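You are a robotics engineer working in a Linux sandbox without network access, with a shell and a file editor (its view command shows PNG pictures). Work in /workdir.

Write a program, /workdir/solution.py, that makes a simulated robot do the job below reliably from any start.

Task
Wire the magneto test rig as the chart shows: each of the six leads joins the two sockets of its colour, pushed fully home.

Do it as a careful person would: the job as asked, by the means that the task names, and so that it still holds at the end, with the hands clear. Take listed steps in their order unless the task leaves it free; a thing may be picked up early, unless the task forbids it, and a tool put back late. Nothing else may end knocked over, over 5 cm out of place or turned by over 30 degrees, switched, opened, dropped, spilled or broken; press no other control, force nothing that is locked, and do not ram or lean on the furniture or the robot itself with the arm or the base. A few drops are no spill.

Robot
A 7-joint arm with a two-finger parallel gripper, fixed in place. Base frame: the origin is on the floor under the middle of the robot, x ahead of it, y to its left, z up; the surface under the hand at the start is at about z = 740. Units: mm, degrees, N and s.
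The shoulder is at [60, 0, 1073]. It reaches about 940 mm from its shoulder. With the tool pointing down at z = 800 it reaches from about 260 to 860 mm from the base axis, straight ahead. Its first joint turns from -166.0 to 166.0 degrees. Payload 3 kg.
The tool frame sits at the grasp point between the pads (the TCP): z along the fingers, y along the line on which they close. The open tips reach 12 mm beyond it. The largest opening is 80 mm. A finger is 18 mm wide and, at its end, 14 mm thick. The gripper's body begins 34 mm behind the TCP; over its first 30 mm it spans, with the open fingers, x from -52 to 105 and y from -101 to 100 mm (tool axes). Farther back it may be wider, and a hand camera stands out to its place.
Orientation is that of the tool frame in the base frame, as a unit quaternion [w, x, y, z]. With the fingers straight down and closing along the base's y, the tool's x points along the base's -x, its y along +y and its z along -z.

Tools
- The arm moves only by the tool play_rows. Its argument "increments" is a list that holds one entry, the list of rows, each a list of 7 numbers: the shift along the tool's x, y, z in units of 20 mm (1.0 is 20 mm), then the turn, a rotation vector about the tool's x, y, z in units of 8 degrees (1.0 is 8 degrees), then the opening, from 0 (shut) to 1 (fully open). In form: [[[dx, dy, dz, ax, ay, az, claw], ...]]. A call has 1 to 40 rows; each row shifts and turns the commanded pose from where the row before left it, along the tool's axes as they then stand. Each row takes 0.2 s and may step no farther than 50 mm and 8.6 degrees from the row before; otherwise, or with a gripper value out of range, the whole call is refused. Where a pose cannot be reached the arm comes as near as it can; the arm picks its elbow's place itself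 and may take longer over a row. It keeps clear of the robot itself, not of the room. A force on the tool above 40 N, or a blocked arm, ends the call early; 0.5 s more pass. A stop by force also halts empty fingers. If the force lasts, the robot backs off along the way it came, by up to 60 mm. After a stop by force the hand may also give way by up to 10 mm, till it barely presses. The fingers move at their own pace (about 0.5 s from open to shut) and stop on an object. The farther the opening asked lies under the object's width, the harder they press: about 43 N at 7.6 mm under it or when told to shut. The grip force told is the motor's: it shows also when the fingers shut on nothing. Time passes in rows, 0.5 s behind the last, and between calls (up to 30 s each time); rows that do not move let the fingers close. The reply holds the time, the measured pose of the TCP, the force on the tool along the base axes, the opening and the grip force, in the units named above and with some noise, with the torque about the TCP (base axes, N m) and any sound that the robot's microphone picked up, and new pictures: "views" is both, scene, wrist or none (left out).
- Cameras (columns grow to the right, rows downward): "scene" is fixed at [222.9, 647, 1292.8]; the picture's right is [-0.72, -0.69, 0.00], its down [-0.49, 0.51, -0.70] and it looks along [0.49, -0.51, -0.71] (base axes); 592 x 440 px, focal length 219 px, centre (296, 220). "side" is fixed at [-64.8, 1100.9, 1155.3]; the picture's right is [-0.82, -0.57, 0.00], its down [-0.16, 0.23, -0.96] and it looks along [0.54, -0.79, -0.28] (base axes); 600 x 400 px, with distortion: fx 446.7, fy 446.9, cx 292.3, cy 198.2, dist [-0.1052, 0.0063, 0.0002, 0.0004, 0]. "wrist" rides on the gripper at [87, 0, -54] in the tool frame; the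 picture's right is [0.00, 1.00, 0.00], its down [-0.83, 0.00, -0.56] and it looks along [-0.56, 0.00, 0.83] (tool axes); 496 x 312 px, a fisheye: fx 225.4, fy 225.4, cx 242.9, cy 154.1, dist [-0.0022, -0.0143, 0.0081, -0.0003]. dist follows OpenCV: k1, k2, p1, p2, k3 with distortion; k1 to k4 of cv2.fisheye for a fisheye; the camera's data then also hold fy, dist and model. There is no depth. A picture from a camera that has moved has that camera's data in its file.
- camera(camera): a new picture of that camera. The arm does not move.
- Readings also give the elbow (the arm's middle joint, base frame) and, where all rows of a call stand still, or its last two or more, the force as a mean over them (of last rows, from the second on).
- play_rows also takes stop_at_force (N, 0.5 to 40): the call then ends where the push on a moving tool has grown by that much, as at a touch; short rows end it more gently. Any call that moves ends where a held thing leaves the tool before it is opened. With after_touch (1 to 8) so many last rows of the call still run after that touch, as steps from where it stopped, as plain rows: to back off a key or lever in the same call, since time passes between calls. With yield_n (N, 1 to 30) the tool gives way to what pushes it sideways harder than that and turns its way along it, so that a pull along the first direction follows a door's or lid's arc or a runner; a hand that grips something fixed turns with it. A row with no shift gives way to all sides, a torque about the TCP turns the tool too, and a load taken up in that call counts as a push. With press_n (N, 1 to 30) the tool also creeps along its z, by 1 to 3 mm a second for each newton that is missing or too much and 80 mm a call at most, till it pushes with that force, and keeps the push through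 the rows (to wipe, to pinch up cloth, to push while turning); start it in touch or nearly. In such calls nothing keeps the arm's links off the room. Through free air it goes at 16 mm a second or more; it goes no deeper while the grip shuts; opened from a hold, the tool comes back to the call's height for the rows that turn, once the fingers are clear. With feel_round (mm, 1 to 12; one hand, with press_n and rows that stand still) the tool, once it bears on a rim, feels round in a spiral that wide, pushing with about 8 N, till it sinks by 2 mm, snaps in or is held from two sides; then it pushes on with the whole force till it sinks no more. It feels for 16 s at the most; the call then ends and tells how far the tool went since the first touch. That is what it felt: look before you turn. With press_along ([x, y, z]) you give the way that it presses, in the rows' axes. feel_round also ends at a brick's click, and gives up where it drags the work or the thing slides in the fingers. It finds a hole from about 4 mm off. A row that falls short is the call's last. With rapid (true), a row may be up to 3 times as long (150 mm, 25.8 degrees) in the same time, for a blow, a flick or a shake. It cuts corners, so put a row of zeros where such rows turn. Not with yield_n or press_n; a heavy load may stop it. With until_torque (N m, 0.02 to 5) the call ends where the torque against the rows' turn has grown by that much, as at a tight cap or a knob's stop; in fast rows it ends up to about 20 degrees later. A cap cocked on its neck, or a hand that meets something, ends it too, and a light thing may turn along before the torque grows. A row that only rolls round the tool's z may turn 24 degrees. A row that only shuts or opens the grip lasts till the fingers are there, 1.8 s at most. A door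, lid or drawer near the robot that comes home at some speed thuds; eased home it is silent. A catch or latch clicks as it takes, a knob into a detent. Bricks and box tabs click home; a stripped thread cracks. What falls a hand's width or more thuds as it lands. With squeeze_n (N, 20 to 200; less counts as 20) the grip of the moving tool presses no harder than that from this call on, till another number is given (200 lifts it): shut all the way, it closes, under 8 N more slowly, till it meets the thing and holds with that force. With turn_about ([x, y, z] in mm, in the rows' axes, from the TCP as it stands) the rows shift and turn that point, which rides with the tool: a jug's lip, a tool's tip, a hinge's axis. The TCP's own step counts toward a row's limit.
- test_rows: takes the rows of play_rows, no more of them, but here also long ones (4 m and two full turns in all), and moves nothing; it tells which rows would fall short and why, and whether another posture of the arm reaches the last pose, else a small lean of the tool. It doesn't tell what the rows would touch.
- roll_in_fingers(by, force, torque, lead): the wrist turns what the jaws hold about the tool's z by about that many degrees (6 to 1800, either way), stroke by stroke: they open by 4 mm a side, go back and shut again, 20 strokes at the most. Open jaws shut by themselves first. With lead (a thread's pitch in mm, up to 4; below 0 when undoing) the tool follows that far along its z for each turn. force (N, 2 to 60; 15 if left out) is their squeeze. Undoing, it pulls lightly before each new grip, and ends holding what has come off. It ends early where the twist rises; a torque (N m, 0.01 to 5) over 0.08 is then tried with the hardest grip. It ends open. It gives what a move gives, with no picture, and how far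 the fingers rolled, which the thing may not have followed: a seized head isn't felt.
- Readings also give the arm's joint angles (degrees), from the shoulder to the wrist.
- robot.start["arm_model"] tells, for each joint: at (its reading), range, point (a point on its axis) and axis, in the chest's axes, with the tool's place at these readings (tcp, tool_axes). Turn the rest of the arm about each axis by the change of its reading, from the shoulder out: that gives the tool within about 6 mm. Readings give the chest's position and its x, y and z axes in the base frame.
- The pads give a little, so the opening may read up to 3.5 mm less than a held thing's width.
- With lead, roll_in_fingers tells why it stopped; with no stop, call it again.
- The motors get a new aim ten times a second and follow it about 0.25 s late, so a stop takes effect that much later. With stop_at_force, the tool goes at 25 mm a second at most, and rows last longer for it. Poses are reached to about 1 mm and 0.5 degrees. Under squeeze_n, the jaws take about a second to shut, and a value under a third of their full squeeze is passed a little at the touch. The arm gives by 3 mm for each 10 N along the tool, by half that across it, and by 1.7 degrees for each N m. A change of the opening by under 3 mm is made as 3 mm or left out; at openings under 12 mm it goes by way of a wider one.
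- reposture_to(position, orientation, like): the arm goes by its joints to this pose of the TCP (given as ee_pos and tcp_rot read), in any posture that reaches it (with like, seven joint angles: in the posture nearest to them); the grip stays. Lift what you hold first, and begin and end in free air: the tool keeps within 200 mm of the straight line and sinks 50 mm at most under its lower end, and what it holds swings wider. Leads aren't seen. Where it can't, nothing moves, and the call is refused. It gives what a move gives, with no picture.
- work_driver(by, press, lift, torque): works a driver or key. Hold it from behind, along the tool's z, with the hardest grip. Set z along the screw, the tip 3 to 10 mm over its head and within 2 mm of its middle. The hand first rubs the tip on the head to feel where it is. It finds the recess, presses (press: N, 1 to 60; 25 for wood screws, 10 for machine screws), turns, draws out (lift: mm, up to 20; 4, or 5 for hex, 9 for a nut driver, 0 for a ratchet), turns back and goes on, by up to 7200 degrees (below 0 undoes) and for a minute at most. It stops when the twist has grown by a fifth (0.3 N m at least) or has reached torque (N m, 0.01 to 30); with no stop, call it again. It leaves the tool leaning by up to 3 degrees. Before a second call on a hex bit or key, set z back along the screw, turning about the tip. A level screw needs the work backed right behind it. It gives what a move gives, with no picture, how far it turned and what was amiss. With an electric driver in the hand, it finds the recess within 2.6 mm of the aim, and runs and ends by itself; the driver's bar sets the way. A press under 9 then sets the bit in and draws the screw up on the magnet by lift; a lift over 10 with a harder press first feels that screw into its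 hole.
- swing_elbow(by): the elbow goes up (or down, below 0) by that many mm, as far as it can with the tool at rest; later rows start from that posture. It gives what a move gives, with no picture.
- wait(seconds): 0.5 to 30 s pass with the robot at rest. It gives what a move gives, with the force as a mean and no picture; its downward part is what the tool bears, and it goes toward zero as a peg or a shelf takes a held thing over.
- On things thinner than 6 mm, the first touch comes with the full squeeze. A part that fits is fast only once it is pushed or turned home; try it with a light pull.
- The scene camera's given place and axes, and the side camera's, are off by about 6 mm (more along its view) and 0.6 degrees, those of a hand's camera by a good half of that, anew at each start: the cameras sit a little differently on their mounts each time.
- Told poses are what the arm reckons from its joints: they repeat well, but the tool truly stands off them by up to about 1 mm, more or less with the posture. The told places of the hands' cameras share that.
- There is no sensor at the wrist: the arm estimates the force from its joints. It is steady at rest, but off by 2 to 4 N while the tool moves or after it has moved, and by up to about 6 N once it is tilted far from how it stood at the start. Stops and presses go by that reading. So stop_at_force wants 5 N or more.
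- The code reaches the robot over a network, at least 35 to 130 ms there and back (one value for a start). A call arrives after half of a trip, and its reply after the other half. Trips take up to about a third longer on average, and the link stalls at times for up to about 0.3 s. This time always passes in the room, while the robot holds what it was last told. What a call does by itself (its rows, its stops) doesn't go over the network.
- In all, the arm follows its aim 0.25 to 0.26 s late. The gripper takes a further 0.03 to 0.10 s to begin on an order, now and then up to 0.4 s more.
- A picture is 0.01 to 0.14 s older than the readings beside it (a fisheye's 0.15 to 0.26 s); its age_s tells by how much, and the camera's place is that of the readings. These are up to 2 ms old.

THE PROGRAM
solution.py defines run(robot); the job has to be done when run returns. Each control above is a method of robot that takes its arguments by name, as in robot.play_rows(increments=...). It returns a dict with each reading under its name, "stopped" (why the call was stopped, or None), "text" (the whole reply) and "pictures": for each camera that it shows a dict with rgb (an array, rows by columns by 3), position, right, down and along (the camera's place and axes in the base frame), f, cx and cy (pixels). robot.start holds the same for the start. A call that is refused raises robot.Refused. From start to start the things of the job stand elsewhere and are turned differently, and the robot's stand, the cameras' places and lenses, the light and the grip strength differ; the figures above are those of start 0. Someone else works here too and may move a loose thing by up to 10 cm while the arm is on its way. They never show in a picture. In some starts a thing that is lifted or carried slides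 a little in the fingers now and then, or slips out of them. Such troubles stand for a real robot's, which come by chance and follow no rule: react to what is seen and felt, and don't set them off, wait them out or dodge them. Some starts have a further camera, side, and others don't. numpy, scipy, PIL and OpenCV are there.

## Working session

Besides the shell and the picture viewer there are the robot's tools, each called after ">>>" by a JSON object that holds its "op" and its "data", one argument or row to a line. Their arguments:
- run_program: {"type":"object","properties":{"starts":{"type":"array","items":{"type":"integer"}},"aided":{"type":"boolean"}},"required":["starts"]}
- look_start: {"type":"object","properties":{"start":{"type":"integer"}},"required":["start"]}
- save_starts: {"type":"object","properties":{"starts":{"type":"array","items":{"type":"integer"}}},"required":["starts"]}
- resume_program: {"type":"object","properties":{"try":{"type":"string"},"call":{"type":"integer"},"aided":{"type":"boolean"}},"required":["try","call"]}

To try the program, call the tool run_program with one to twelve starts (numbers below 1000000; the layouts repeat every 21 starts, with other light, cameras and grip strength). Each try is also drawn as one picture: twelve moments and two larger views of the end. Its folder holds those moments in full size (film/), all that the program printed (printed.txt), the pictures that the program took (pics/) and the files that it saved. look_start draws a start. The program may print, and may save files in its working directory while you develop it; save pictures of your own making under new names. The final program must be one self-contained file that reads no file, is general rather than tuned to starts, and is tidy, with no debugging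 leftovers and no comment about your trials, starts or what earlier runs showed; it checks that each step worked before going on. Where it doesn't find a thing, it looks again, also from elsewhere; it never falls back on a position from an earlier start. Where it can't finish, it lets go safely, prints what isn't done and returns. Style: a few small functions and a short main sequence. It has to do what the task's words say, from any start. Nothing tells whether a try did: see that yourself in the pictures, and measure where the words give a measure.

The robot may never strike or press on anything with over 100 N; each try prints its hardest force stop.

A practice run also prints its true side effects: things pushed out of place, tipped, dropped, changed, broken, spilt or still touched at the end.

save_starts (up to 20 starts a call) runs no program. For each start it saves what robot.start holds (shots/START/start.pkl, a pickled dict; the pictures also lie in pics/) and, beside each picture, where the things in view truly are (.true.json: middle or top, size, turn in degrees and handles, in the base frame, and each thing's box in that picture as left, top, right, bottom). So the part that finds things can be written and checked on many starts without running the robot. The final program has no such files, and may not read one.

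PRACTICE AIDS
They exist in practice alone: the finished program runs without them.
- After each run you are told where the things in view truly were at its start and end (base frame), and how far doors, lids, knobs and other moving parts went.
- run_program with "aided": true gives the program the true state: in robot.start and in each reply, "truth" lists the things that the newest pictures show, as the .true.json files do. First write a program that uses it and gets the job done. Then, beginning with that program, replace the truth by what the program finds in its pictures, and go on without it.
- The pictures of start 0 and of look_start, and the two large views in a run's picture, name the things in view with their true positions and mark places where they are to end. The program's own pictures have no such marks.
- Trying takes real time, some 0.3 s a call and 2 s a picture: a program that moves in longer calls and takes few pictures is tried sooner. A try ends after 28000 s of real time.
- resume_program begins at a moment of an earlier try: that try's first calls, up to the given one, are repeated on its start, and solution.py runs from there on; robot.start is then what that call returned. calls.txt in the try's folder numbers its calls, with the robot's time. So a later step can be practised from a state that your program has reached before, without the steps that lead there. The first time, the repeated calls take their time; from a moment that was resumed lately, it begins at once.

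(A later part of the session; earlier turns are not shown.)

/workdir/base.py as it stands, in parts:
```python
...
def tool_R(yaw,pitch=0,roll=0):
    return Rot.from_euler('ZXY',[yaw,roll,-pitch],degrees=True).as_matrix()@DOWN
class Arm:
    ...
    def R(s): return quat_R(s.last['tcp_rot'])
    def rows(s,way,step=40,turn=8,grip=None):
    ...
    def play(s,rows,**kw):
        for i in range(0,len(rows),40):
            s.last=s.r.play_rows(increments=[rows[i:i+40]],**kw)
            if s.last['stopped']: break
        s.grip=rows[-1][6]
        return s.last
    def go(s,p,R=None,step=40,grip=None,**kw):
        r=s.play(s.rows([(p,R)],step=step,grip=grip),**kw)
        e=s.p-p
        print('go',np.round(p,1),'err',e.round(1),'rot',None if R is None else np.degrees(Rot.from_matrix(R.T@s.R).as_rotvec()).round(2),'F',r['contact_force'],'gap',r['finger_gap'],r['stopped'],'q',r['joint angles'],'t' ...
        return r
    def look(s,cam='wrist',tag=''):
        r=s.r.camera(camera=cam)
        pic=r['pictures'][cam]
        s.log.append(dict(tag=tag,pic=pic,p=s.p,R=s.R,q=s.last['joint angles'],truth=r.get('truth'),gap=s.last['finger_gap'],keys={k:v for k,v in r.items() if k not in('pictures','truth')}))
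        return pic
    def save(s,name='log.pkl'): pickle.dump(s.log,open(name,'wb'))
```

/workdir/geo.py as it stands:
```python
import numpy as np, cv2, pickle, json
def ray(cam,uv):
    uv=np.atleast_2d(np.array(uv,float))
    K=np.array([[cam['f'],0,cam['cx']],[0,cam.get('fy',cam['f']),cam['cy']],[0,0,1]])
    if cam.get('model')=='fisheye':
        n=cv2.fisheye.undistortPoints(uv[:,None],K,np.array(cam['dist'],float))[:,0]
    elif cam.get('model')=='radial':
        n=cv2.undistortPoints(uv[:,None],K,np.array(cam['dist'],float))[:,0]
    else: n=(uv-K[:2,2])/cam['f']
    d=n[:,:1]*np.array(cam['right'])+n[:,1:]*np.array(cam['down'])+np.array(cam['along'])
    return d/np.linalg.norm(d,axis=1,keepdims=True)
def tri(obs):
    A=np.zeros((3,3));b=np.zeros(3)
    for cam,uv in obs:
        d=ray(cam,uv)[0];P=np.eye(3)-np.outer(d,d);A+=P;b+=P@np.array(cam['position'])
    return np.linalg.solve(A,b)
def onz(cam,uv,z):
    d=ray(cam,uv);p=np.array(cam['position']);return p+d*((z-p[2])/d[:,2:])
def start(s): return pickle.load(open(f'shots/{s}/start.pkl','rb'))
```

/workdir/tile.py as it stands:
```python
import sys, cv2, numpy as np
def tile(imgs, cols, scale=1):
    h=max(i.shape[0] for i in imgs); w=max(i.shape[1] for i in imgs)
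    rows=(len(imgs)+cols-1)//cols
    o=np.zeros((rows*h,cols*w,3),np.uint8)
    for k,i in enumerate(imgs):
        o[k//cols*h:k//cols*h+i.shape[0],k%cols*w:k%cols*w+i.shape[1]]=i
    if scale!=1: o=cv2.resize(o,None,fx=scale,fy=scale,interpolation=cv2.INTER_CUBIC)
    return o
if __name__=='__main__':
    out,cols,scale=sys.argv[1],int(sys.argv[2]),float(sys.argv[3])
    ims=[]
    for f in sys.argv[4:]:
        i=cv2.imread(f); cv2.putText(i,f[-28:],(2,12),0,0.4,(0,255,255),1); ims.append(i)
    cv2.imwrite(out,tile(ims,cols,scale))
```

View /workdir/v/a.png

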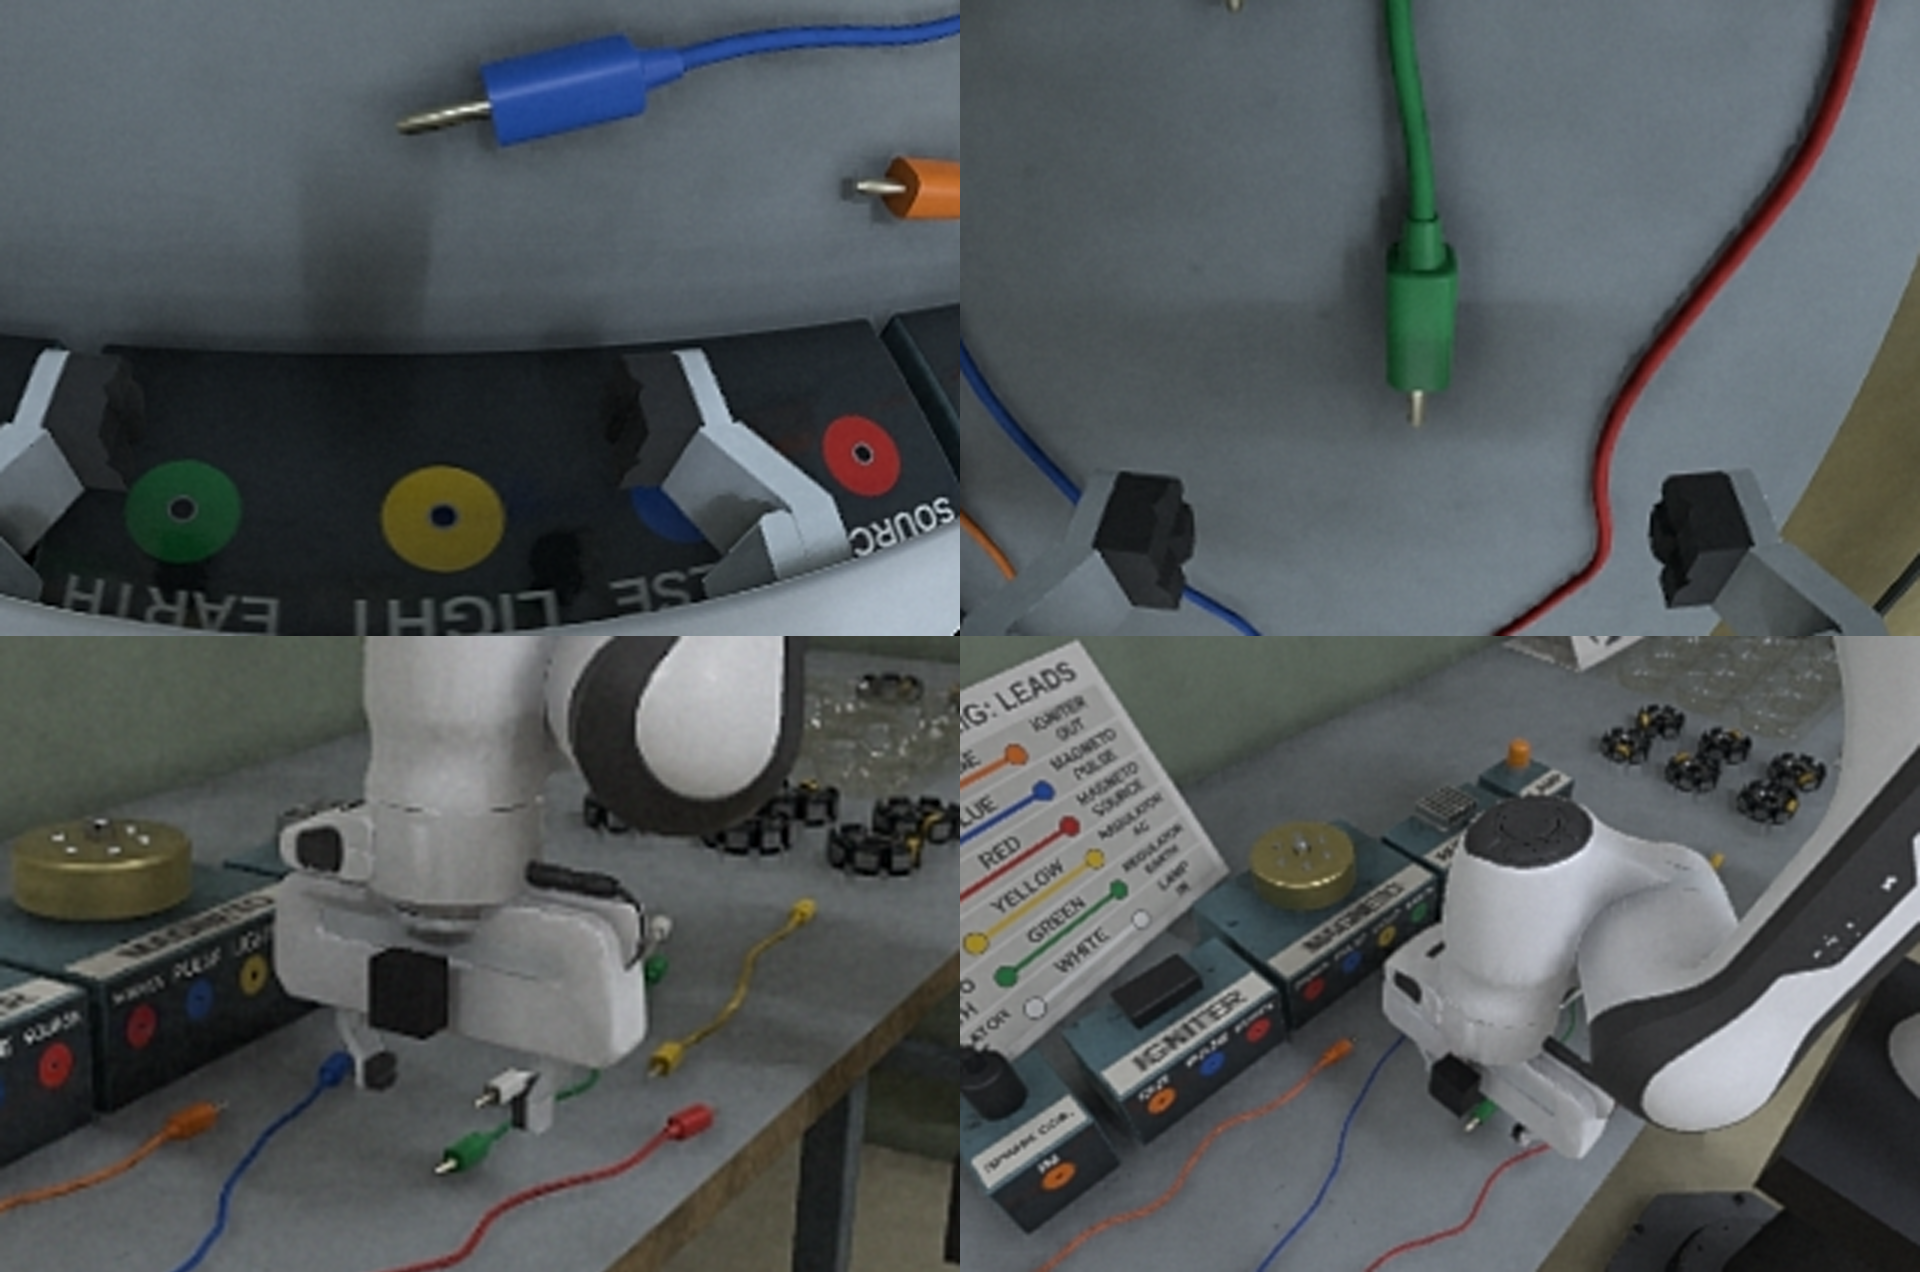

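```bash
cd /workdir; cat > ba0.py <<'E'
import cv2,numpy as np,pickle
from geo import *
from scipy.optimize import least_squares
from scipy.spatial.transform import Rotation as Rot
from scipy import ndimage as ndi
L=pickle.load(open('runs/003_start0/log.pkl','rb'))[:16]
def proj(cam,P,off=np.zeros(6)):
    A=np.array([cam['right'],cam['down'],cam['along']])
    q=(P-cam['position'])@A.T
    q=(q-off[:3])@Rot.from_rotvec(np.radians(off[3:])).as_matrix()
    r=np.hypot(q[...,0],q[...,1]);t=np.arctan2(r,q[...,2]);k=cam['dist']
    td=t*(1+k[0]*t**2+k[1]*t**4+k[2]*t**6+k[3]*t**8)
    s=td/np.maximum(r,1e-9)
    return np.stack([q[...,0]*s*cam['f']+cam['cx'],q[...,1]*s*cam['fy']+cam['cy']],-1)
def warp(cam,P,off=np.zeros(6)):
    uv=proj(cam,P,off).astype(np.float32)
    return cv2.remap(cam['rgb'],uv[...,0],uv[...,1],cv2.INTER_LINEAR)
if __name__=='__main__':
    Y,Z=np.meshgrid(np.arange(720,-100,-.5),np.arange(840,730,-.5))
    P=np.stack([Y*0+585,Y,Z],-1)
    cv2.imwrite('v/a.png',np.vstack([warp(L[i]['pic'],P) for i in (1,3,5,6,12)])[...,::-1])
E
python3 ba0.py
```

```text
(no output)
```

View /workdir/v/a.png

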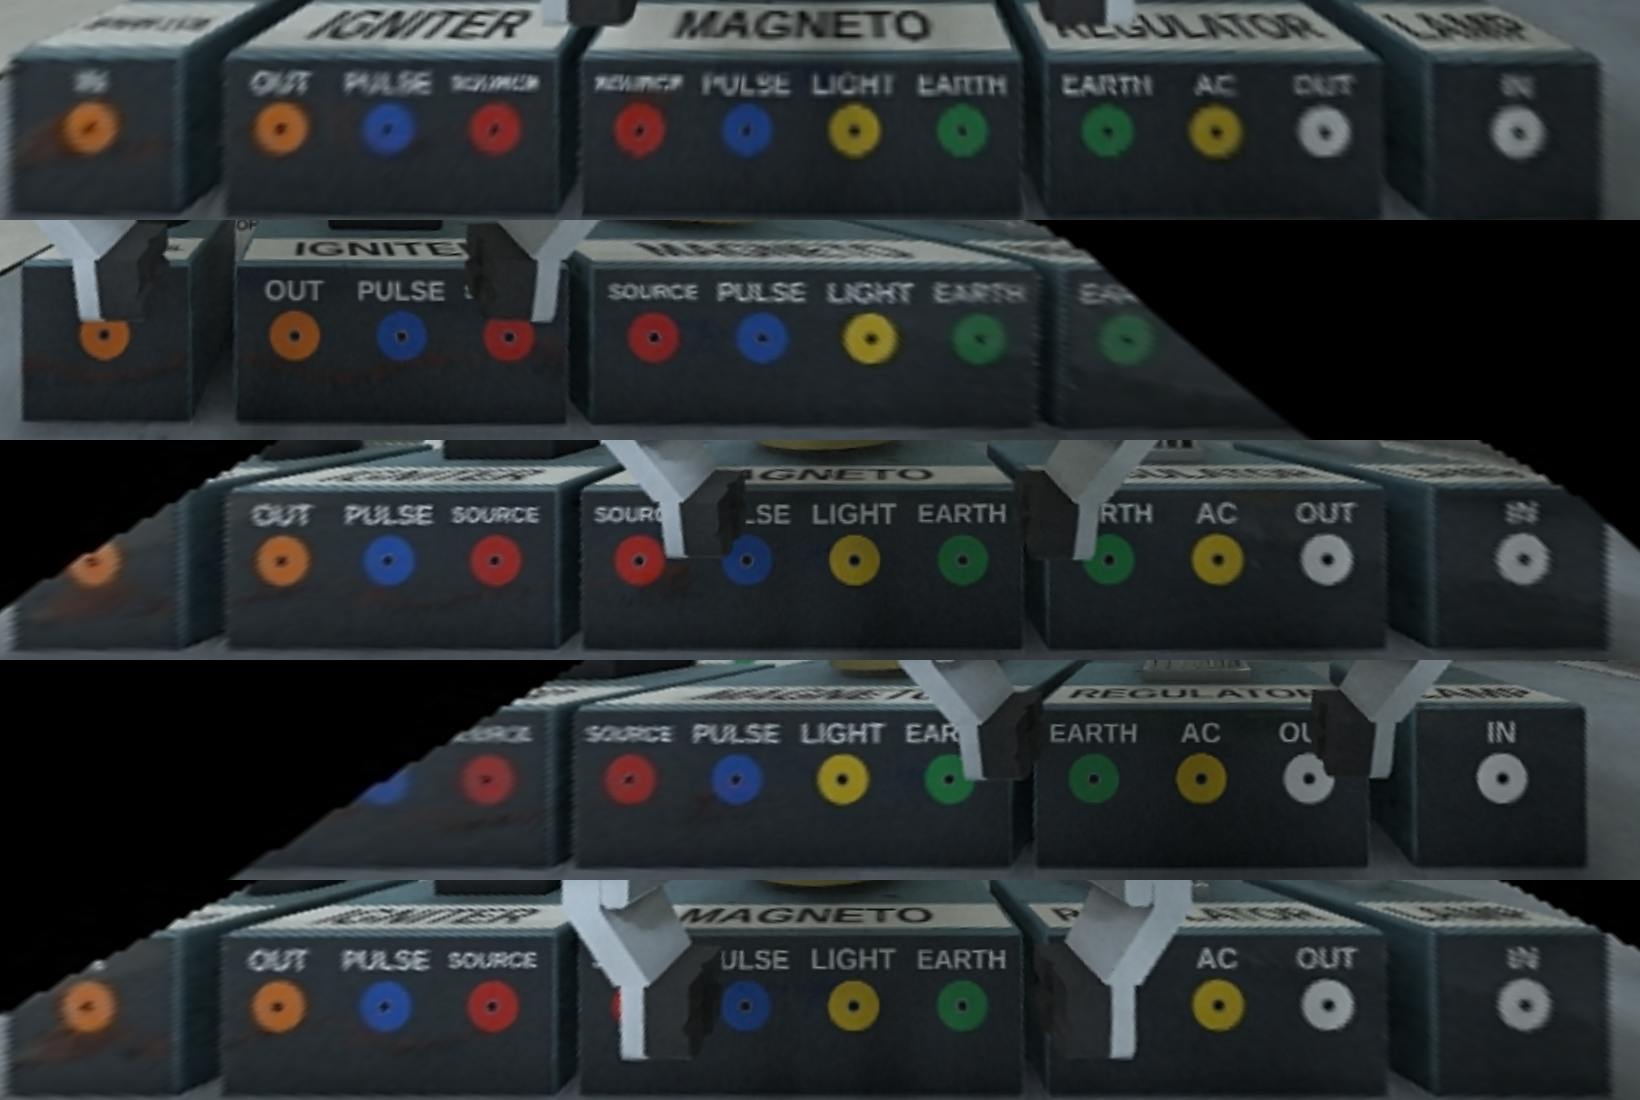

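```bash
cd /workdir; cat > ba1.py <<'E'
from ba0 import *
def disc(cam,c,u,off,r0=11.5):
    v=np.array([0,0,1.])
    g=np.arange(-24,24.1,.5);U,V=np.meshgrid(g,g)
    im=warp(cam,c+U[...,None]*u+V[...,None]*v,off).astype(np.float32).max(-1)
    rr=np.hypot(U,V); k=((rr<r0-1)&(rr>3.5)).astype(np.float32); k/=k.sum(); k2=((rr>r0+1)&(rr<r0+4)).astype(np.float32);k-=k2/k2.sum()
    s=cv2.filter2D(im,-1,k); s[rr>11]=-1e9; i=np.unravel_index(s.argmax(),s.shape)
    c=c+U[i]*u+V[i]*v
    a=np.linspace(0,2*np.pi,48,endpoint=False); r=np.arange(r0-4,r0+4,.2)
    P=c+(np.cos(a)[:,None]*r)[...,None]*u+(np.sin(a)[:,None]*r)[...,None]*v
    uv=proj(cam,P,off).astype(np.float32)
    pr=cv2.remap(cam['rgb'].astype(np.float32),uv[...,0],uv[...,1],cv2.INTER_CUBIC).max(-1)
    hi=pr[:,:5].mean(1);lo=pr[:,-5:].mean(1)
    e=r[0]+.2*((pr-lo[:,None])/(hi-lo+1e-6)[:,None]).clip(0,1).sum(1)
    ok=(hi-lo>.6*np.median(hi-lo))&(hi>1.4*lo)
    if ok.sum()<44: return None
    A=np.c_[np.cos(a),np.sin(a),a*0+1]
    x=np.linalg.lstsq(A[ok],e[ok],rcond=None)[0]; res=(e-A@x)[ok].std()
    if res>.5: return None
    return proj(cam,c+x[0]*u+x[1]*v,off),x[2],res
S=np.array([[573,y,786.] for y in (665,571,520,468,398,345,293,241,171,119,67,-27)])
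off=np.zeros(6)
for it in range(3):
    O=[]
    for i,l in enumerate(L):
        for j,s in enumerate(S):
            d=s-l['pic']['position']
            if d[0]/np.linalg.norm(d)<.45: continue
            r=disc(l['pic'],s,np.array([0,1.,0]),off)
            if r: O.append((i,j,*r))
    def f(x):
        return np.concatenate([proj(L[i]['pic'],x[6+3*j:9+3*j],x[:6])-uv for i,j,uv,_,_ in O])
    r=least_squares(f,np.r_[off,S.ravel()],loss='soft_l1',f_scale=.3)
    off=r.x[:6];S=r.x[6:].reshape(-1,3)
    print(len(O),off.round(2),r.fun.std(),np.median([o[3] for o in O]))
print(S.round(1),np.diff(S[:,1]).round(1))
print(np.sqrt(np.diag(np.linalg.inv(r.jac.T@r.jac)))[:12]*r.fun.std())
for i in range(len(L)):
    m=[k for k,o in enumerate(O) if o[0]==i]
    if m: print(i,len(m),r.fun.reshape(-1,2)[m].mean(0).round(2),r.fun.reshape(-1,2)[m].std(0).round(2))
pickle.dump((off,S),open('cal0.pkl','wb'))
E
python3 ba1.py
```

```text
101 [-1.17  0.31 -5.96 -0.43  0.2  -0.06] 0.5355532326092629 11.672259752949072
104 [-1.22  0.58 -6.18 -0.42  0.21 -0.06] 0.5364279319449743 11.971211192508536
104 [-1.22  0.59 -6.2  -0.42  0.21 -0.06] 0.5371873567465509 11.971062657733752
[[577.  664.8 789. ]
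 [577.3 572.2 788.9]
 [577.1 519.6 789.6]
 [576.3 466.9 789.8]
 [576.3 397.1 790.1]
 [576.3 345.  789.8]
 [575.7 293.  790.2]
 [575.6 241.1 790.2]
 [575.5 171.4 790.1]
 [574.9 119.5 790.4]
 [574.1  68.  790.8]
 [573.8 -24.4 791.1]] [-92.7 -52.6 -52.6 -69.8 -52.1 -52.  -51.8 -69.7 -51.9 -51.5 -92.4]
[0.76010853 1.20755935 0.7537286  0.09952758 0.07285081 0.05021026
 1.63067105 1.90585325 1.95243395 0.9588668  0.9411234  1.36451386]
0 8 [-0.24 -0.23] [0.13 0.08]
1 11 [-0.24 -0.18] [0.19 0.11]
2 9 [-0.1   0.21] [0.32 0.18]
3 6 [-0.29 -1.08] [0.12 0.59]
4 8 [0.19 0.8 ] [0.22 0.32]
5 9 [0.68 0.29] [0.46 0.24]
6 6 [-0.13 -0.15] [0.19 0.3 ]
7 5 [0.62 0.33] [0.57 0.07]
8 3 [-0.32 -0.12] [0.35 0.04]
9 5 [-0.12  0.01] [0.06 0.02]
10 8 [-0.45 -0.6 ] [0.42 0.65]
11 5 [-0.65 -0.38] [0.29 0.23]
12 9 [0.39 0.81] [0.22 0.25]
13 12 [ 0.59 -0.07] [0.3  0.17]
```

```bash
cd /workdir; python3 - <<'E'
s=open('base.py').read()
s=s.replace("""        r=s.play(s.rows([(p,R)],step=step,grip=grip),**kw)
""","""        rows=s.rows([(p,R)],step=step,grip=grip)
        r=s.play(rows+[[0,0,0,0,0,0,rows[-1][6]]]*still,**kw)
""").replace("def go(s,p,R=None,step=40,grip=None,**kw)","def go(s,p,R=None,step=40,grip=None,still=2,**kw)")
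s=s.replace("truth=r.get('truth')","truth=s.last.get('truth')")
open('base.py','w').write(s)
E
cat base.py > solution.py; cat >> solution.py <<'E'
def run(robot):
    a=Arm(robot)
    for p,yaw,pitch,roll in [((450,100,950),0,0,0),((450,300,950),0,0,0),((450,500,950),0,0,0),((480,560,860),0,10,0),((490,430,860),30,0,0),((490,430,860),-30,0,0),((490,280,860),0,10,25),((490,280,860),0,10,-25),((490,280,880),0,-20,0),((490,130,860),0,0,0),((500,0,860),30,0,0),((500,130,860),-30,0,0),((530,260,810),0,0,0),((440,260,810),0,0,0)]:
        a.go(np.array(p),tool_R(yaw,pitch,roll))
        a.look()
    d=np.array([0,1.,0]); c=np.array([379,369,746.])-5.5*d
    a.go(c+(0,0,100),tool_R(90),grip=.5); a.look()
    a.go(c+(0,0,40),tool_R(90)); a.look()
    a.go(c+(0,0,8),tool_R(90),step=10); a.look()
    a.go(c+(0,0,8),tool_R(90),grip=0); a.look()
    print(a.last['text'])
    a.go(c+(0,0,50),tool_R(90),step=15); a.look()
    a.go(np.array((480,241,810)),tool_R(0),step=15); a.look()
    a.go(np.array((530,241,797)),tool_R(0),step=15); a.look()
    a.look('side');a.look('scene')
    a.save()
E
```

```text
(no output)
```

>>> {"op": "run_program", "data": {
  "starts": [0],
  "aided": true
}}

```text
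start 0: the program ran to its end; ended at 43 s after 44 calls; force stops 0; side effects: rig green lead a is still touched; picture: runs/004_start0/film.png
truly, at the start (base frame, mm): orange lead middle [533.0, 577.0, 742.0]; orange plug middle [541.0, 742.0, 746.0], turned 20.0 degrees; orange plug middle [524.0, 412.0, 746.0], turned 32.0 degrees; blue lead middle [457.0, 466.0, 742.0]; blue plug middle [411.0, 625.0, 746.0], turned 179.0 degrees; blue plug middle [503.0, 308.0, 746.0], turned -179.0 degrees; red lead middle [331.0, 422.0, 742.0]; red plug middle [366.0, 583.0, 746.0], turned 6.0 degrees; red plug middle [296.0, 261.0, 746.0], turned 13.0 degrees; yellow lead middle [366.0, 28.0, 742.0]; yellow plug middle [346.0, 192.0, 746.0], turned 172.0 degrees; yellow plug middle [386.0, -136.0, 746.0], turned 173.0 degrees; green lead middle [391.0, 205.0, 744.0]; green plug middle [379.0, 369.0, 746.0], turned -166.0 degrees; green plug middle [422.0, 44.0, 746.0], turned -76.0 degrees; white lead middle [416.0, 122.0, 744.0]
truly, at the end (base frame, mm): orange lead middle [533.0, 577.0, 742.0]; orange plug middle [541.0, 742.0, 746.0], turned 20.0 degrees; orange plug middle [524.0, 412.0, 746.0], turned 32.0 degrees; blue lead middle [457.0, 466.0, 742.0]; blue plug middle [411.0, 625.0, 746.0], turned 179.0 degrees; blue plug middle [503.0, 308.0, 746.0], turned -179.0 degrees; red lead middle [331.0, 422.0, 742.0]; red plug middle [366.0, 583.0, 746.0], turned 6.0 degrees; red plug middle [296.0, 261.0, 746.0], turned 13.0 degrees; yellow lead middle [366.0, 28.0, 742.0]; yellow plug middle [346.0, 192.0, 746.0], turned 172.0 degrees; yellow plug middle [386.0, -136.0, 746.0], turned 173.0 degrees; green lead middle [425.0, 181.0,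 756.0]; green plug middle [535.0, 241.0, 789.0], turned -19.0 degrees; green plug middle [427.0, 39.0, 746.0], turned -71.0 degrees; white lead middle [415.0, 121.0, 744.0]
1 -0.02] F [1.9, 1.4, 0.0] gap 80.0 None q [31.6, 19.0, 7.8, 127.2, -38.8, 49.3, 66.7] t 16.4
go [490 280 880] err [-0.6  0.   0.7] rot [-0.09  0.28 -0.13] F [1.6, 0.8, 0.5] gap 80.0 None q [13.0, 20.0, 17.6, 121.1, 5.2, 57.4, 26.9] t 18.4
go [490 130 860] err [ 0.8 -0.2 -0.4] rot [-0.11  0.   -0.23] F [0.8, -0.1, 0.4] gap 80.0 None q [6.1, 7.2, 10.2, 147.2, -2.7, 25.8, 18.4] t 20.2
go [500   0 860] err [-0.7 -0.2  0.2] rot [0.08 0.14 0.09] F [0.7, -0.4, -1.4] gap 80.0 None q [-6.1, 5.7, 5.9, 149.1, -1.8, 25.3, -28.5] t 22.0
go [500 130 860] err [0.7 0.9 0.1] rot [-0.06 -0.22 -0.09] F [0.1, 0.4, 0.5] gap 80.0 None q [9.3, 8.2, 6.9, 145.4, -2.4, 26.3, 48.2] t 24.6
go [530 260 810] err [0.1 0.  0.3] rot [-0.34  0.23  0.  ] F [-0.4, -0.1, -0.3] gap 80.0 None q [15.7, 25.2, 12.1, 129.2, -10.8, 26.5, 36.4] t 26.4
go [440 260 810] err [ 0.3 -0.1 -0.4] rot [ 0.   -0.11  0.11] F [2.5, 0.2, 0.8] gap 80.0 None q [19.7, 17.0, 12.7, 144.2, -11.6, 19.4, 42.9] t 27.9
go [379.  363.5 846. ] err [-0.1 -0.2 -0.5] rot [0.08 0.41 0.16] F [0.5, -0.6, -1.5] gap 40.0 None q [12.7, 16.4, 33.7, 139.9, -20.3, 28.0, -26.5] t 31.3
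go [379.  363.5 786. ] err [-0.4  0.1 -0.2] rot [ 0.08 -0.24 -0.32] F [0.1, 1.5, 2.2] gap 40.0 None q [18.9, 25.8, 25.2, 137.9, -30.9, 21.0, -19.3] t 32.7
go [379.  363.5 754. ] err [0.2 0.2 0.4] rot [ 0.08 -0.08  0.16] F [-0.2, -1.0, 2.5] gap 40.0 None q [21.3, 31.1, 21.7, 135.6, -36.6, 18.5, -14.6] t 34.5
go [379.  363.5 754. ] err [0.4 0.3 0.5] rot [-0.24  0.24  0.16] F [-0.5, -1.0, 2.2] gap 11.0 None q [21.0, 31.2, 22.1, 135.4, -36.1, 19.2, -15.1] t 35.7
clock: 35.7
ee_pos: [379.4, 363.8, 754.5]
tcp_rot: [-0.003, -0.706, 0.708, 0.0]
contact_force: [-0.5, -1.0, 2.2]
mean force: [-0.52, -0.96, 2.16]
ft_torque: [0.02, 0.33, 0.13]
finger_gap: 11.0
gripper_force: 43.0
joint angles: [21.0, 31.2, 22.1, 135.4, -36.1, 19.2, -15.1]
elbow: [263.0, 110.8, 1304.0]
joints allow a turn about the tool's z of: [200.0, -210.0]
chest position: [0.0, -0.2, 1073.1]
chest axes: [[1.0, 0.0, 0.0], [0.0, 1.0, 0.0], [0.0, 0.0, 1.0]]
go [379.  363.5 796. ] err [-0.6 -0.3 -0.2] rot [-0.   -0.16 -0.16] F [0.1, -0.9, 0.1] gap 11.0 None q [16.1, 24.7, 28.1, 138.3, -30.7, 22.5, -19.4] t 37.3
go [480 241 810] err [ 0.4  0.2 -0.3] rot [ 0.    0.11 -0.23] F [-0.6, -0.1, -0.5] gap 11.0 None q [17.7, 19.4, 10.7, 139.6, -9.6, 21.7, 36.5] t 40.7
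go [530 241 797] err [-0.3 -0.9  0.4] rot [ 0.11 -0.46  0.23] F [0.5, 0.5, 1.6] gap 11.0 None q [17.0, 25.8, 9.0, 131.0, -10.4, 23.6, 34.9] t 42.4
```

```bash
cd /workdir; sed -i "s#runs/003_start0/log.pkl','rb'))\[:16\]#runs/004_start0/log.pkl','rb'))[:14]#" ba0.py; sed -i 's/r0=11.5/r0=12/' ba1.py; python3 ba1.py; python3 - <<'E'
import cv2,numpy as np,pickle
from tile import tile
L=pickle.load(open('runs/004_start0/log.pkl','rb'))
f=lambda i:cv2.resize(L[i]['pic']['rgb'][...,::-1][132:312,140:350],None,fx=3,fy=3,interpolation=cv2.INTER_CUBIC)
cv2.imwrite('v/a.png',tile([f(15),f(16),f(17),f(18),f(20),cv2.resize(L[21]['pic']['rgb'][...,::-1][130:310,170:380],None,fx=3,fy=3,interpolation=cv2.INTER_CUBIC)],3))
E
```

```text
97 [-0.89 -2.5  -2.67 -0.28  0.38 -0.14] 0.18118446343754258 11.725199157992993
97 [-0.88 -2.48 -2.68 -0.27  0.37 -0.14] 0.17758952429461589 12.011881301800402
97 [-0.89 -2.49 -2.68 -0.27  0.37 -0.14] 0.17797510231204175 12.012393991152445
[[574.  664.2 785.9]
 [574.8 572.1 785.2]
 [574.9 520.1 785.2]
 [575.  468.2 785. ]
 [575.1 398.5 784.9]
 [575.2 346.4 785. ]
 [575.3 294.5 784.8]
 [575.4 242.3 784.7]
 [575.2 172.4 784.8]
 [575.4 120.3 784.8]
 [575.4  68.3 784.7]
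 [575.4 -24.6 784.7]] [-92.2 -51.9 -51.9 -69.7 -52.1 -51.9 -52.1 -69.9 -52.1 -52.  -92.9]
[0.12031356 0.16301886 0.13961825 0.02469322 0.02041175 0.01316304
 0.83752386 0.83297555 0.75707838 0.23329797 0.17758528 0.23353453]
0 8 [ 0.1  -0.11] [0.12 0.05]
1 11 [0.1  0.02] [0.13 0.06]
2 9 [0.08 0.1 ] [0.12 0.07]
3 6 [-0.14  0.06] [0.1  0.03]
4 7 [-0.06 -0.17] [0.03 0.05]
5 7 [-0.03  0.01] [0.05 0.07]
6 7 [ 0.11 -0.04] [0.06 0.03]
7 6 [0.06 0.1 ] [0.11 0.05]
8 6 [ 0.11 -0.  ] [0.05 0.04]
9 7 [-0.02  0.66] [0.16 0.07]
10 3 [-0.15 -0.1 ] [0.04 0.01]
11 6 [-0.13 -0.14] [0.05 0.03]
12 6 [-0.13  0.05] [0.12 0.17]
13 8 [-0.09 -0.14] [0.04 0.04]
```

View /workdir/v/a.png

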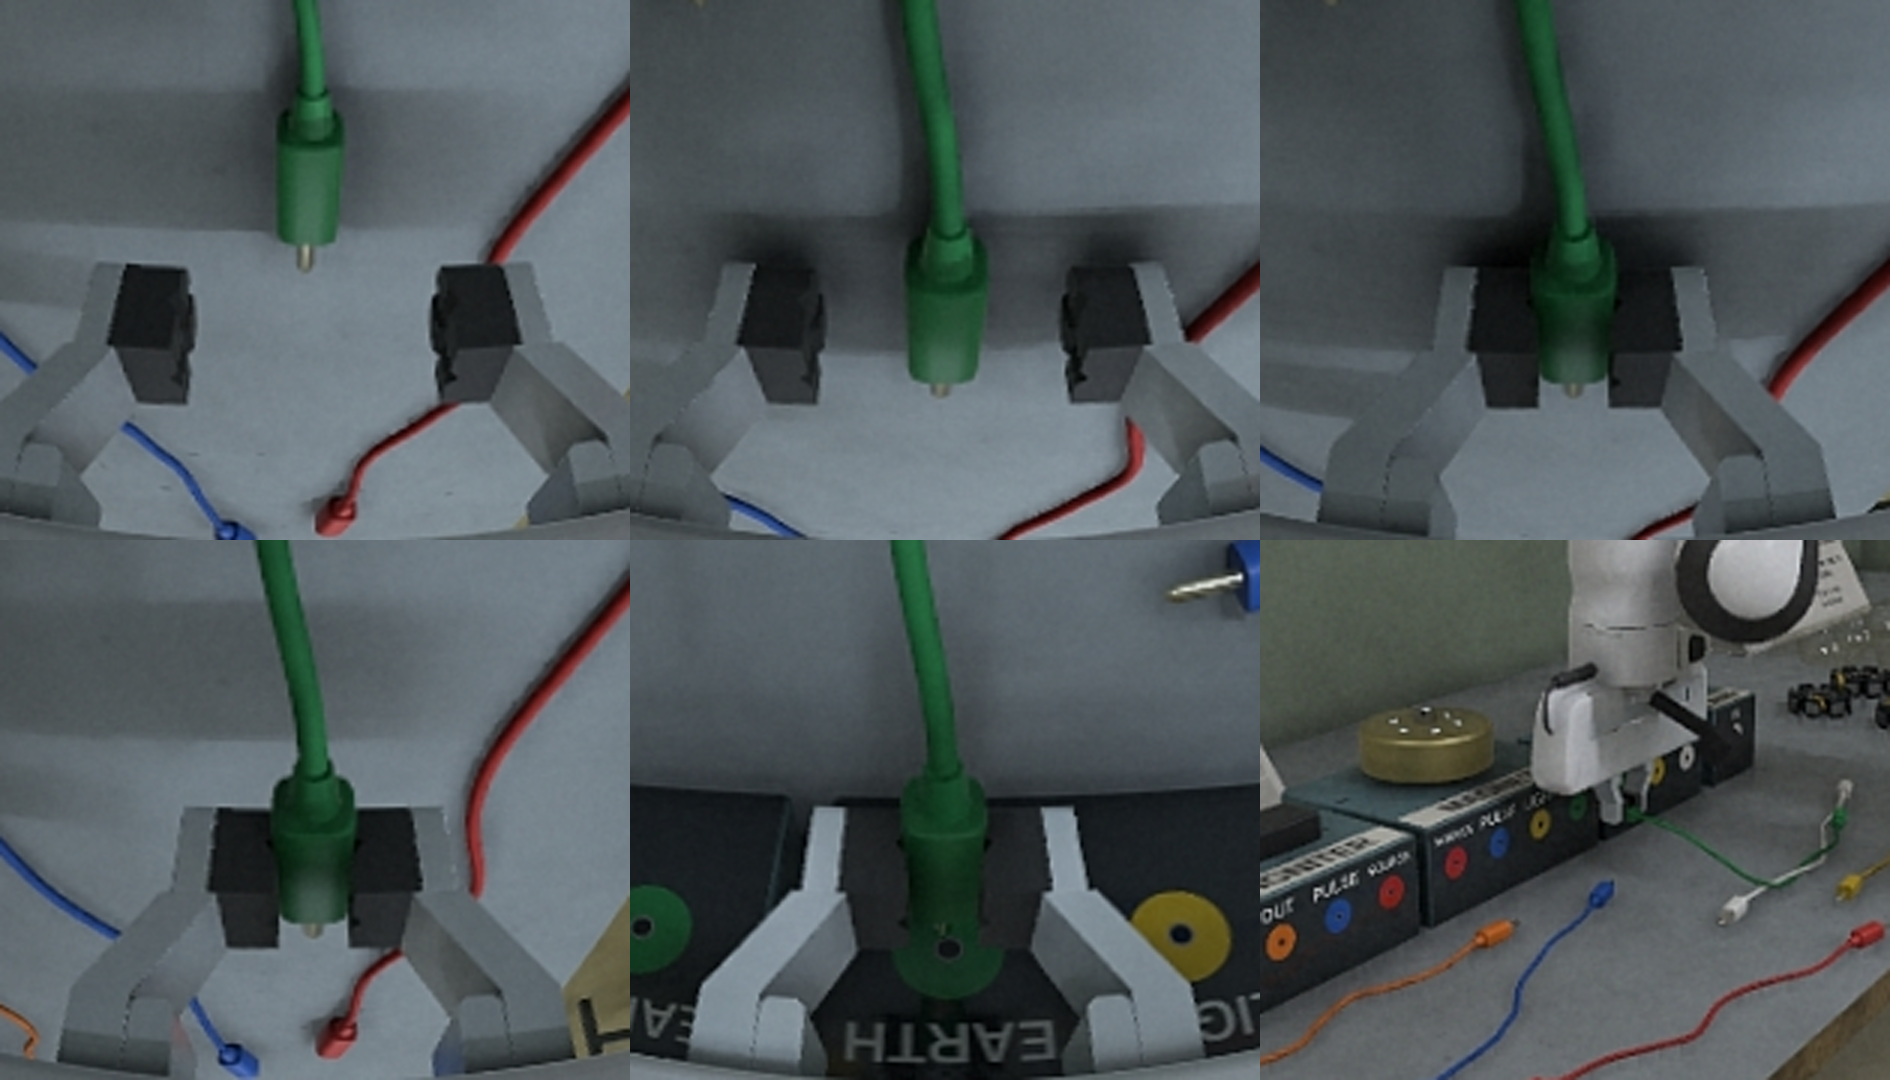

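```bash
cd /workdir; tail -5 runs/004_start0/calls.txt; cat base.py > solution.py; cat >> solution.py <<'E'
def plug(a):
    t=[t for t in a.last.get('truth',[]) if t['name']=='green plug' and t['centre'][2]>760]
    return (t[0]['centre'],t[0]['tilt'],t[0]['foot_top_z']) if t else None
def step(a,d,**kw):
    d=a.R.T@np.array(d,float)/20
    r=a.play([[*map(float,d),0,0,0,a.grip]]+[[0,0,0,0,0,0,a.grip]]*2,**kw)
    print(r['ee_pos'],r['mean force'] if 'mean force' in r else r['contact_force'],r['finger_gap'],r['stopped'],plug(a),[l for l in r['text'].split('\n') if 'sound' in l or 'click' in l or 'hear' in l])
def run(robot):
    a=Arm(robot); a.grip=0
    a.go(np.array((540,242.3,793.2)),tool_R(0))
    a.go(np.array((540,242.3,793.2)),tool_R(0))
    for i in range(14):
        step(a,(2,0,0))
        if a.last['stopped'] or a.last['contact_force'][0]<-28: break
    a.look(); a.look('side')
    for i in range(10): step(a,(-2.5,0,0))
    a.save()
E
```

```text
40 40.7 s camera
41 42.4 s play_rows
42 42.5 s camera
43 42.5 s camera
44 42.6 s camera
```

>>> {"op": "resume_program", "data": {
  "try": "runs/004_start0",
  "call": 41,
  "aided": true
}}

```text
start 0: the program ran to its end; ended at 72 s after 28 calls; force stops 0; side effects: rig green lead a is still touched; picture: runs/005_start0/film.png
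truly, at the start (base frame, mm): orange lead middle [533.0, 577.0, 742.0]; orange plug middle [541.0, 742.0, 746.0], turned 20.0 degrees; orange plug middle [524.0, 412.0, 746.0], turned 32.0 degrees; blue lead middle [457.0, 466.0, 742.0]; blue plug middle [411.0, 625.0, 746.0], turned 179.0 degrees; blue plug middle [503.0, 308.0, 746.0], turned -179.0 degrees; red lead middle [331.0, 422.0, 742.0]; red plug middle [366.0, 583.0, 746.0], turned 6.0 degrees; red plug middle [296.0, 261.0, 746.0], turned 13.0 degrees; yellow lead middle [366.0, 28.0, 742.0]; yellow plug middle [346.0, 192.0, 746.0], turned 172.0 degrees; yellow plug middle [386.0, -136.0, 746.0], turned 173.0 degrees; green lead middle [391.0, 205.0, 744.0]; green plug middle [379.0, 369.0, 746.0], turned -166.0 degrees; green plug middle [422.0, 44.0, 746.0], turned -76.0 degrees; white lead middle [416.0, 122.0, 744.0]
truly, at the end (base frame, mm): orange lead middle [533.0, 577.0, 742.0]; orange plug middle [541.0, 742.0, 746.0], turned 20.0 degrees; orange plug middle [524.0, 412.0, 746.0], turned 32.0 degrees; blue lead middle [457.0, 466.0, 742.0]; blue plug middle [411.0, 625.0, 746.0], turned 179.0 degrees; blue plug middle [503.0, 308.0, 746.0], turned -179.0 degrees; red lead middle [331.0, 422.0, 742.0]; red plug middle [366.0, 583.0, 746.0], turned 6.0 degrees; red plug middle [296.0, 261.0, 746.0], turned 13.0 degrees; yellow lead middle [366.0, 28.0, 742.0]; yellow plug middle [346.0, 192.0, 746.0], turned 172.0 degrees; yellow plug middle [386.0, -136.0, 746.0], turned 173.0 degrees; green lead middle [436.0, 184.0, 755.0]; green plug middle [548.0, 243.0, 785.0], turned -170.0 degrees; green plug middle [427.0, 40.0, 746.0], turned -76.0 degrees; white lead middle [423.0, 122.0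, 744.0]
-0.1, 0.6] gap 11.0 None q [16.5, 27.5, 9.3, 128.3, -10.0, 25.2, 33.6] t 44.7
[541.9, 242.8, 793.6] [-0.68, 0.61, 0.96] 11.0 None ([547.0, 243.0, 786.0], 89, [779.0, 792.0]) []
[544.8, 242.5, 793.4] [-1.07, 1.01, 0.41] 11.0 None ([550.0, 243.0, 785.0], 89, [779.0, 792.0]) []
[546.2, 242.4, 793.4] [-1.64, 1.25, 0.3] 11.0 None ([551.0, 243.0, 785.0], 89, [779.0, 792.0]) []
[548.3, 241.5, 793.4] [-3.77, -1.72, 0.59] 11.0 None ([553.0, 242.0, 785.0], 89, [779.0, 791.0]) []
[549.6, 241.6, 793.4] [-4.42, -1.2, 0.64] 11.0 None ([554.0, 242.0, 785.0], 89, [779.0, 791.0]) []
[550.9, 241.5, 793.5] [-6.84, -1.72, 1.12] 11.0 None ([556.0, 242.0, 785.0], 89, [779.0, 791.0]) []
[553.8, 241.6, 793.3] [-2.92, -2.16, 0.82] 11.0 None ([559.0, 242.0, 785.0], 89, [779.0, 791.0]) []
[554.8, 241.6, 793.5] [-6.12, -2.43, 1.45] 11.0 None ([560.0, 242.0, 785.0], 89, [779.0, 792.0]) []
[555.8, 241.6, 793.5] [-8.63, -2.62, 2.03] 11.0 None ([561.0, 242.0, 785.0], 89, [779.0, 792.0]) []
[556.4, 241.6, 793.5] [-11.83, -4.87, 2.58] 11.0 None ([561.0, 242.0, 785.0], 89, [779.0, 792.0]) []
[559.6, 241.6, 793.3] [-9.45, -3.7, 1.32] 11.0 None ([565.0, 242.0, 785.0], 89, [779.0, 792.0]) ['heard: snap']
[561.2, 241.6, 793.2] [-10.69, -3.56, 2.91] 11.0 None ([566.0, 242.0, 785.0], 89, [779.0, 792.0]) []
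[561.2, 241.6, 793.2] [-15.03, -3.55, 4.16] 11.0 None ([566.0, 242.0, 785.0], 89, [779.0, 792.0]) []
[561.2, 241.6, 793.2] [-21.23, -5.86, 6.36] 11.0 None ([566.0, 242.0, 785.0], 89, [779.0, 792.0]) []
[561.2, 241.6, 793.2] [-14.83, -3.57, 4.05] 11.0 None ([566.0, 242.0, 785.0], 89, [779.0, 792.0]) []
[561.2, 241.6, 793.2] [-7.03, -2.64, 1.53] 11.0 None ([566.0, 242.0, 785.0], 89, [779.0, 791.0]) []
[561.2, 241.6, 793.1] [-1.66, -3.4, -0.01] 11.0 None ([566.0, 242.0, 785.0], 90, [779.0, 791.0]) []
[561.1, 241.6, 793.1] [4.68, -1.72, -2.07] 11.0 None ([566.0, 242.0, 785.0], 90, [779.0, 791.0]) []
[559.5, 241.6, 793.3] [9.58, -1.97, -3.19] 11.0 None ([564.0, 242.0, 785.0], 90, [779.0, 791.0]) []
[557.3, 241.5, 793.4] [10.62, -2.03, -2.52] 11.0 None ([562.0, 242.0, 785.0], 90, [779.0, 791.0]) []
[552.3, 241.6, 793.2] [4.13, -2.75, -0.34] 11.0 None ([557.0, 242.0, 785.0], 90, [779.0, 791.0]) []
[548.7, 241.7, 793.5] [-0.19, -2.62, 0.82] 11.0 None ([553.0, 242.0, 785.0], 90, [779.0, 791.0]) ['heard: pop']
[546.2, 242.7, 793.4] [1.61, -0.78, 0.0] 11.0 None ([551.0, 243.0, 785.0], 90, [779.0, 791.0]) []
[543.4, 242.4, 793.3] [2.09, 0.32, -0.04] 11.0 None ([548.0, 243.0, 785.0], 90, [779.0, 791.0]) []
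```

```bash
cd /workdir; cat base.py > solution.py; cat >> solution.py <<'E'
def plug(a):
    t=[t for t in a.last.get('truth',[]) if t['name']=='green plug' and t['centre'][2]>760]
    return (t[0]['centre'],t[0]['tilt'],t[0]['foot_top_z']) if t else None
def step(a,d,n=1,show=True,**kw):
    d=a.R.T@np.array(d,float)/20/n
    r=a.play([[*map(float,d),0,0,0,a.grip]]*n+[[0,0,0,0,0,0,a.grip]]*2,**kw)
    if show: print('   ',r['ee_pos'],r['mean force'] if 'mean force' in r else r['contact_force'],r['finger_gap'],r['stopped'],plug(a),r.get('heard'),r['clock'])
def run(robot):
    a=Arm(robot); a.grip=0
    for dy,dz in [(1.5,0),(2.5,0),(3.5,0),(-2.5,0),(0,1.5),(0,2.5),(0,3.5),(0,-1.5),(0,-2.5),(0,-3.5),(5,0)]:
        t=np.array((540,241.6+dy,793.3+dz))
        step(a,(540-a.p[0],0,0),8,False)
        for k in range(3): step(a,t-a.p,1,False)
        print(dy,dz,a.p-t,plug(a))
        step(a,(11,0,0),8,stop_at_force=12)
        if not a.last['stopped']: step(a,(14,0,0),10,stop_at_force=20)
        step(a,(-28,0,0),12)
    print(a.last['text'])
E
```

```text
(no output)
```

>>> {"op": "resume_program", "data": {
  "try": "runs/004_start0",
  "call": 41,
  "aided": true
}}

```text
start 0: the program ran to its end; ended at 182 s after 70 calls; force stops 0; side effects: rig green lead a is still touched; picture: runs/006_start0/film.png
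truly, at the start (base frame, mm): orange lead middle [533.0, 577.0, 742.0]; orange plug middle [541.0, 742.0, 746.0], turned 20.0 degrees; orange plug middle [524.0, 412.0, 746.0], turned 32.0 degrees; blue lead middle [457.0, 466.0, 742.0]; blue plug middle [411.0, 625.0, 746.0], turned 179.0 degrees; blue plug middle [503.0, 308.0, 746.0], turned -179.0 degrees; red lead middle [331.0, 422.0, 742.0]; red plug middle [366.0, 583.0, 746.0], turned 6.0 degrees; red plug middle [296.0, 261.0, 746.0], turned 13.0 degrees; yellow lead middle [366.0, 28.0, 742.0]; yellow plug middle [346.0, 192.0, 746.0], turned 172.0 degrees; yellow plug middle [386.0, -136.0, 746.0], turned 173.0 degrees; green lead middle [391.0, 205.0, 744.0]; green plug middle [379.0, 369.0, 746.0], turned -166.0 degrees; green plug middle [422.0, 44.0, 746.0], turned -76.0 degrees; white lead middle [416.0, 122.0, 744.0]
truly, at the end (base frame, mm): orange lead middle [533.0, 577.0, 742.0]; orange plug middle [541.0, 742.0, 746.0], turned 20.0 degrees; orange plug middle [524.0, 412.0, 746.0], turned 32.0 degrees; blue lead middle [457.0, 466.0, 742.0]; blue plug middle [411.0, 625.0, 746.0], turned 179.0 degrees; blue plug middle [503.0, 308.0, 746.0], turned -179.0 degrees; red lead middle [331.0, 422.0, 742.0]; red plug middle [366.0, 583.0, 746.0], turned 6.0 degrees; red plug middle [296.0, 261.0, 746.0], turned 13.0 degrees; yellow lead middle [366.0, 28.0, 742.0]; yellow plug middle [346.0, 192.0, 746.0], turned 172.0 degrees; yellow plug middle [386.0, -136.0, 746.0], turned 173.0 degrees; green lead middle [421.0, 182.0, 754.0]; green plug middle [522.0, 247.0, 786.0], turned -154.0 degrees; green plug middle [427.0, 37.0, 746.0], turned -74.0 degrees; white lead middle [417.0, 120.0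, 743.0]
, -0.5] 11.0 stopped in row 8: the force on the tool changed by as much as was asked; the commanded pose now lies on the row's line, as far along as the tool got ([550.0, 242.0, 788.0], 89, [782.0, 794.0]) None 132.7
    [518.2, 241.9, 796.4] [1.82, 0.28, 0.49] 11.0 None ([523.0, 242.0, 788.0], 90, [782.0, 794.0]) None 136.0
0 -1.5 [-0.1  0.   0.1] ([545.0, 242.0, 784.0], 90, [778.0, 790.0])
    [546.3, 241.8, 792.2] [-0.8, 0.1, 0.5] 11.0 stopped in row 9: the force on the tool changed by as much as was asked; the commanded pose now lies on the row's line, as far along as the tool got ([551.0, 242.0, 784.0], 90, [778.0, 790.0]) None 144.3
    [518.6, 242.3, 792.1] [1.47, 0.32, 0.48] 11.0 None ([524.0, 243.0, 784.0], 90, [778.0, 790.0]) None 147.6
0 -2.5 [0.2 0.2 0.3] ([545.0, 242.0, 783.0], 90, [777.0, 789.0])
    [545.2, 241.6, 790.7] [-1.0, -1.0, 0.2] 11.0 stopped in row 8: the force on the tool changed by as much as was asked; the commanded pose now lies on the row's line, as far along as the tool got ([550.0, 242.0, 783.0], 90, [776.0, 789.0]) None 155.7
    [517.6, 241.8, 791.4] [2.66, -0.25, -0.1] 11.0 None ([523.0, 242.0, 783.0], 90, [777.0, 790.0]) None 159.0
0 -3.5 [0.1 0.  0.2] ([545.0, 242.0, 782.0], 90, [776.0, 788.0])
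    [545.1, 241.5, 788.7] [-0.8, -0.5, -0.7] 11.0 stopped in row 9: the force on the tool changed by as much as was asked; the commanded pose now lies on the row's line, as far along as the tool got ([550.0, 242.0, 781.0], 89, [774.0, 787.0]) None 167.3
    [518.0, 241.5, 789.6] [0.96, 0.56, 0.09] 11.0 None ([523.0, 242.0, 781.0], 89, [775.0, 787.0]) None 170.6
5 0 [0.5 0.3 0. ] ([545.0, 247.0, 785.0], 89, [779.0, 791.0])
    [545.1, 247.2, 793.6] [-0.3, -1.1, 0.2] 11.0 stopped in row 8: the force on the tool changed by as much as was asked; the commanded pose now lies on the row's line, as far along as the tool got ([550.0, 247.0, 785.0], 89, [779.0, 792.0]) None 178.7
    [517.7, 246.8, 794.0] [1.29, -0.05, -0.39] 11.0 None ([522.0, 247.0, 786.0], 89, [779.0, 792.0]) None 182.1
clock: 182.1
ee_pos: [517.7, 246.8, 794.0]
tcp_rot: [-0.003, 0.0, 1.0, -0.003]
contact_force: [1.2, -0.1, -0.4]
mean force: [1.29, -0.05, -0.39]
ft_torque: [-0.26, 0.25, 0.22]
finger_gap: 11.0
gripper_force: 42.7
joint angles: [19.2, 25.5, 8.1, 131.9, -9.0, 23.5, 34.8]
elbow: [254.0, 80.2, 1322.9]
joints allow a turn about the tool's z of: [130.0, -280.0]
chest position: [0.0, -0.2, 1073.1]
chest axes: [[1.0, 0.0, 0.0], [0.0, 1.0, 0.0], [0.0, 0.0, 1.0]]
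```

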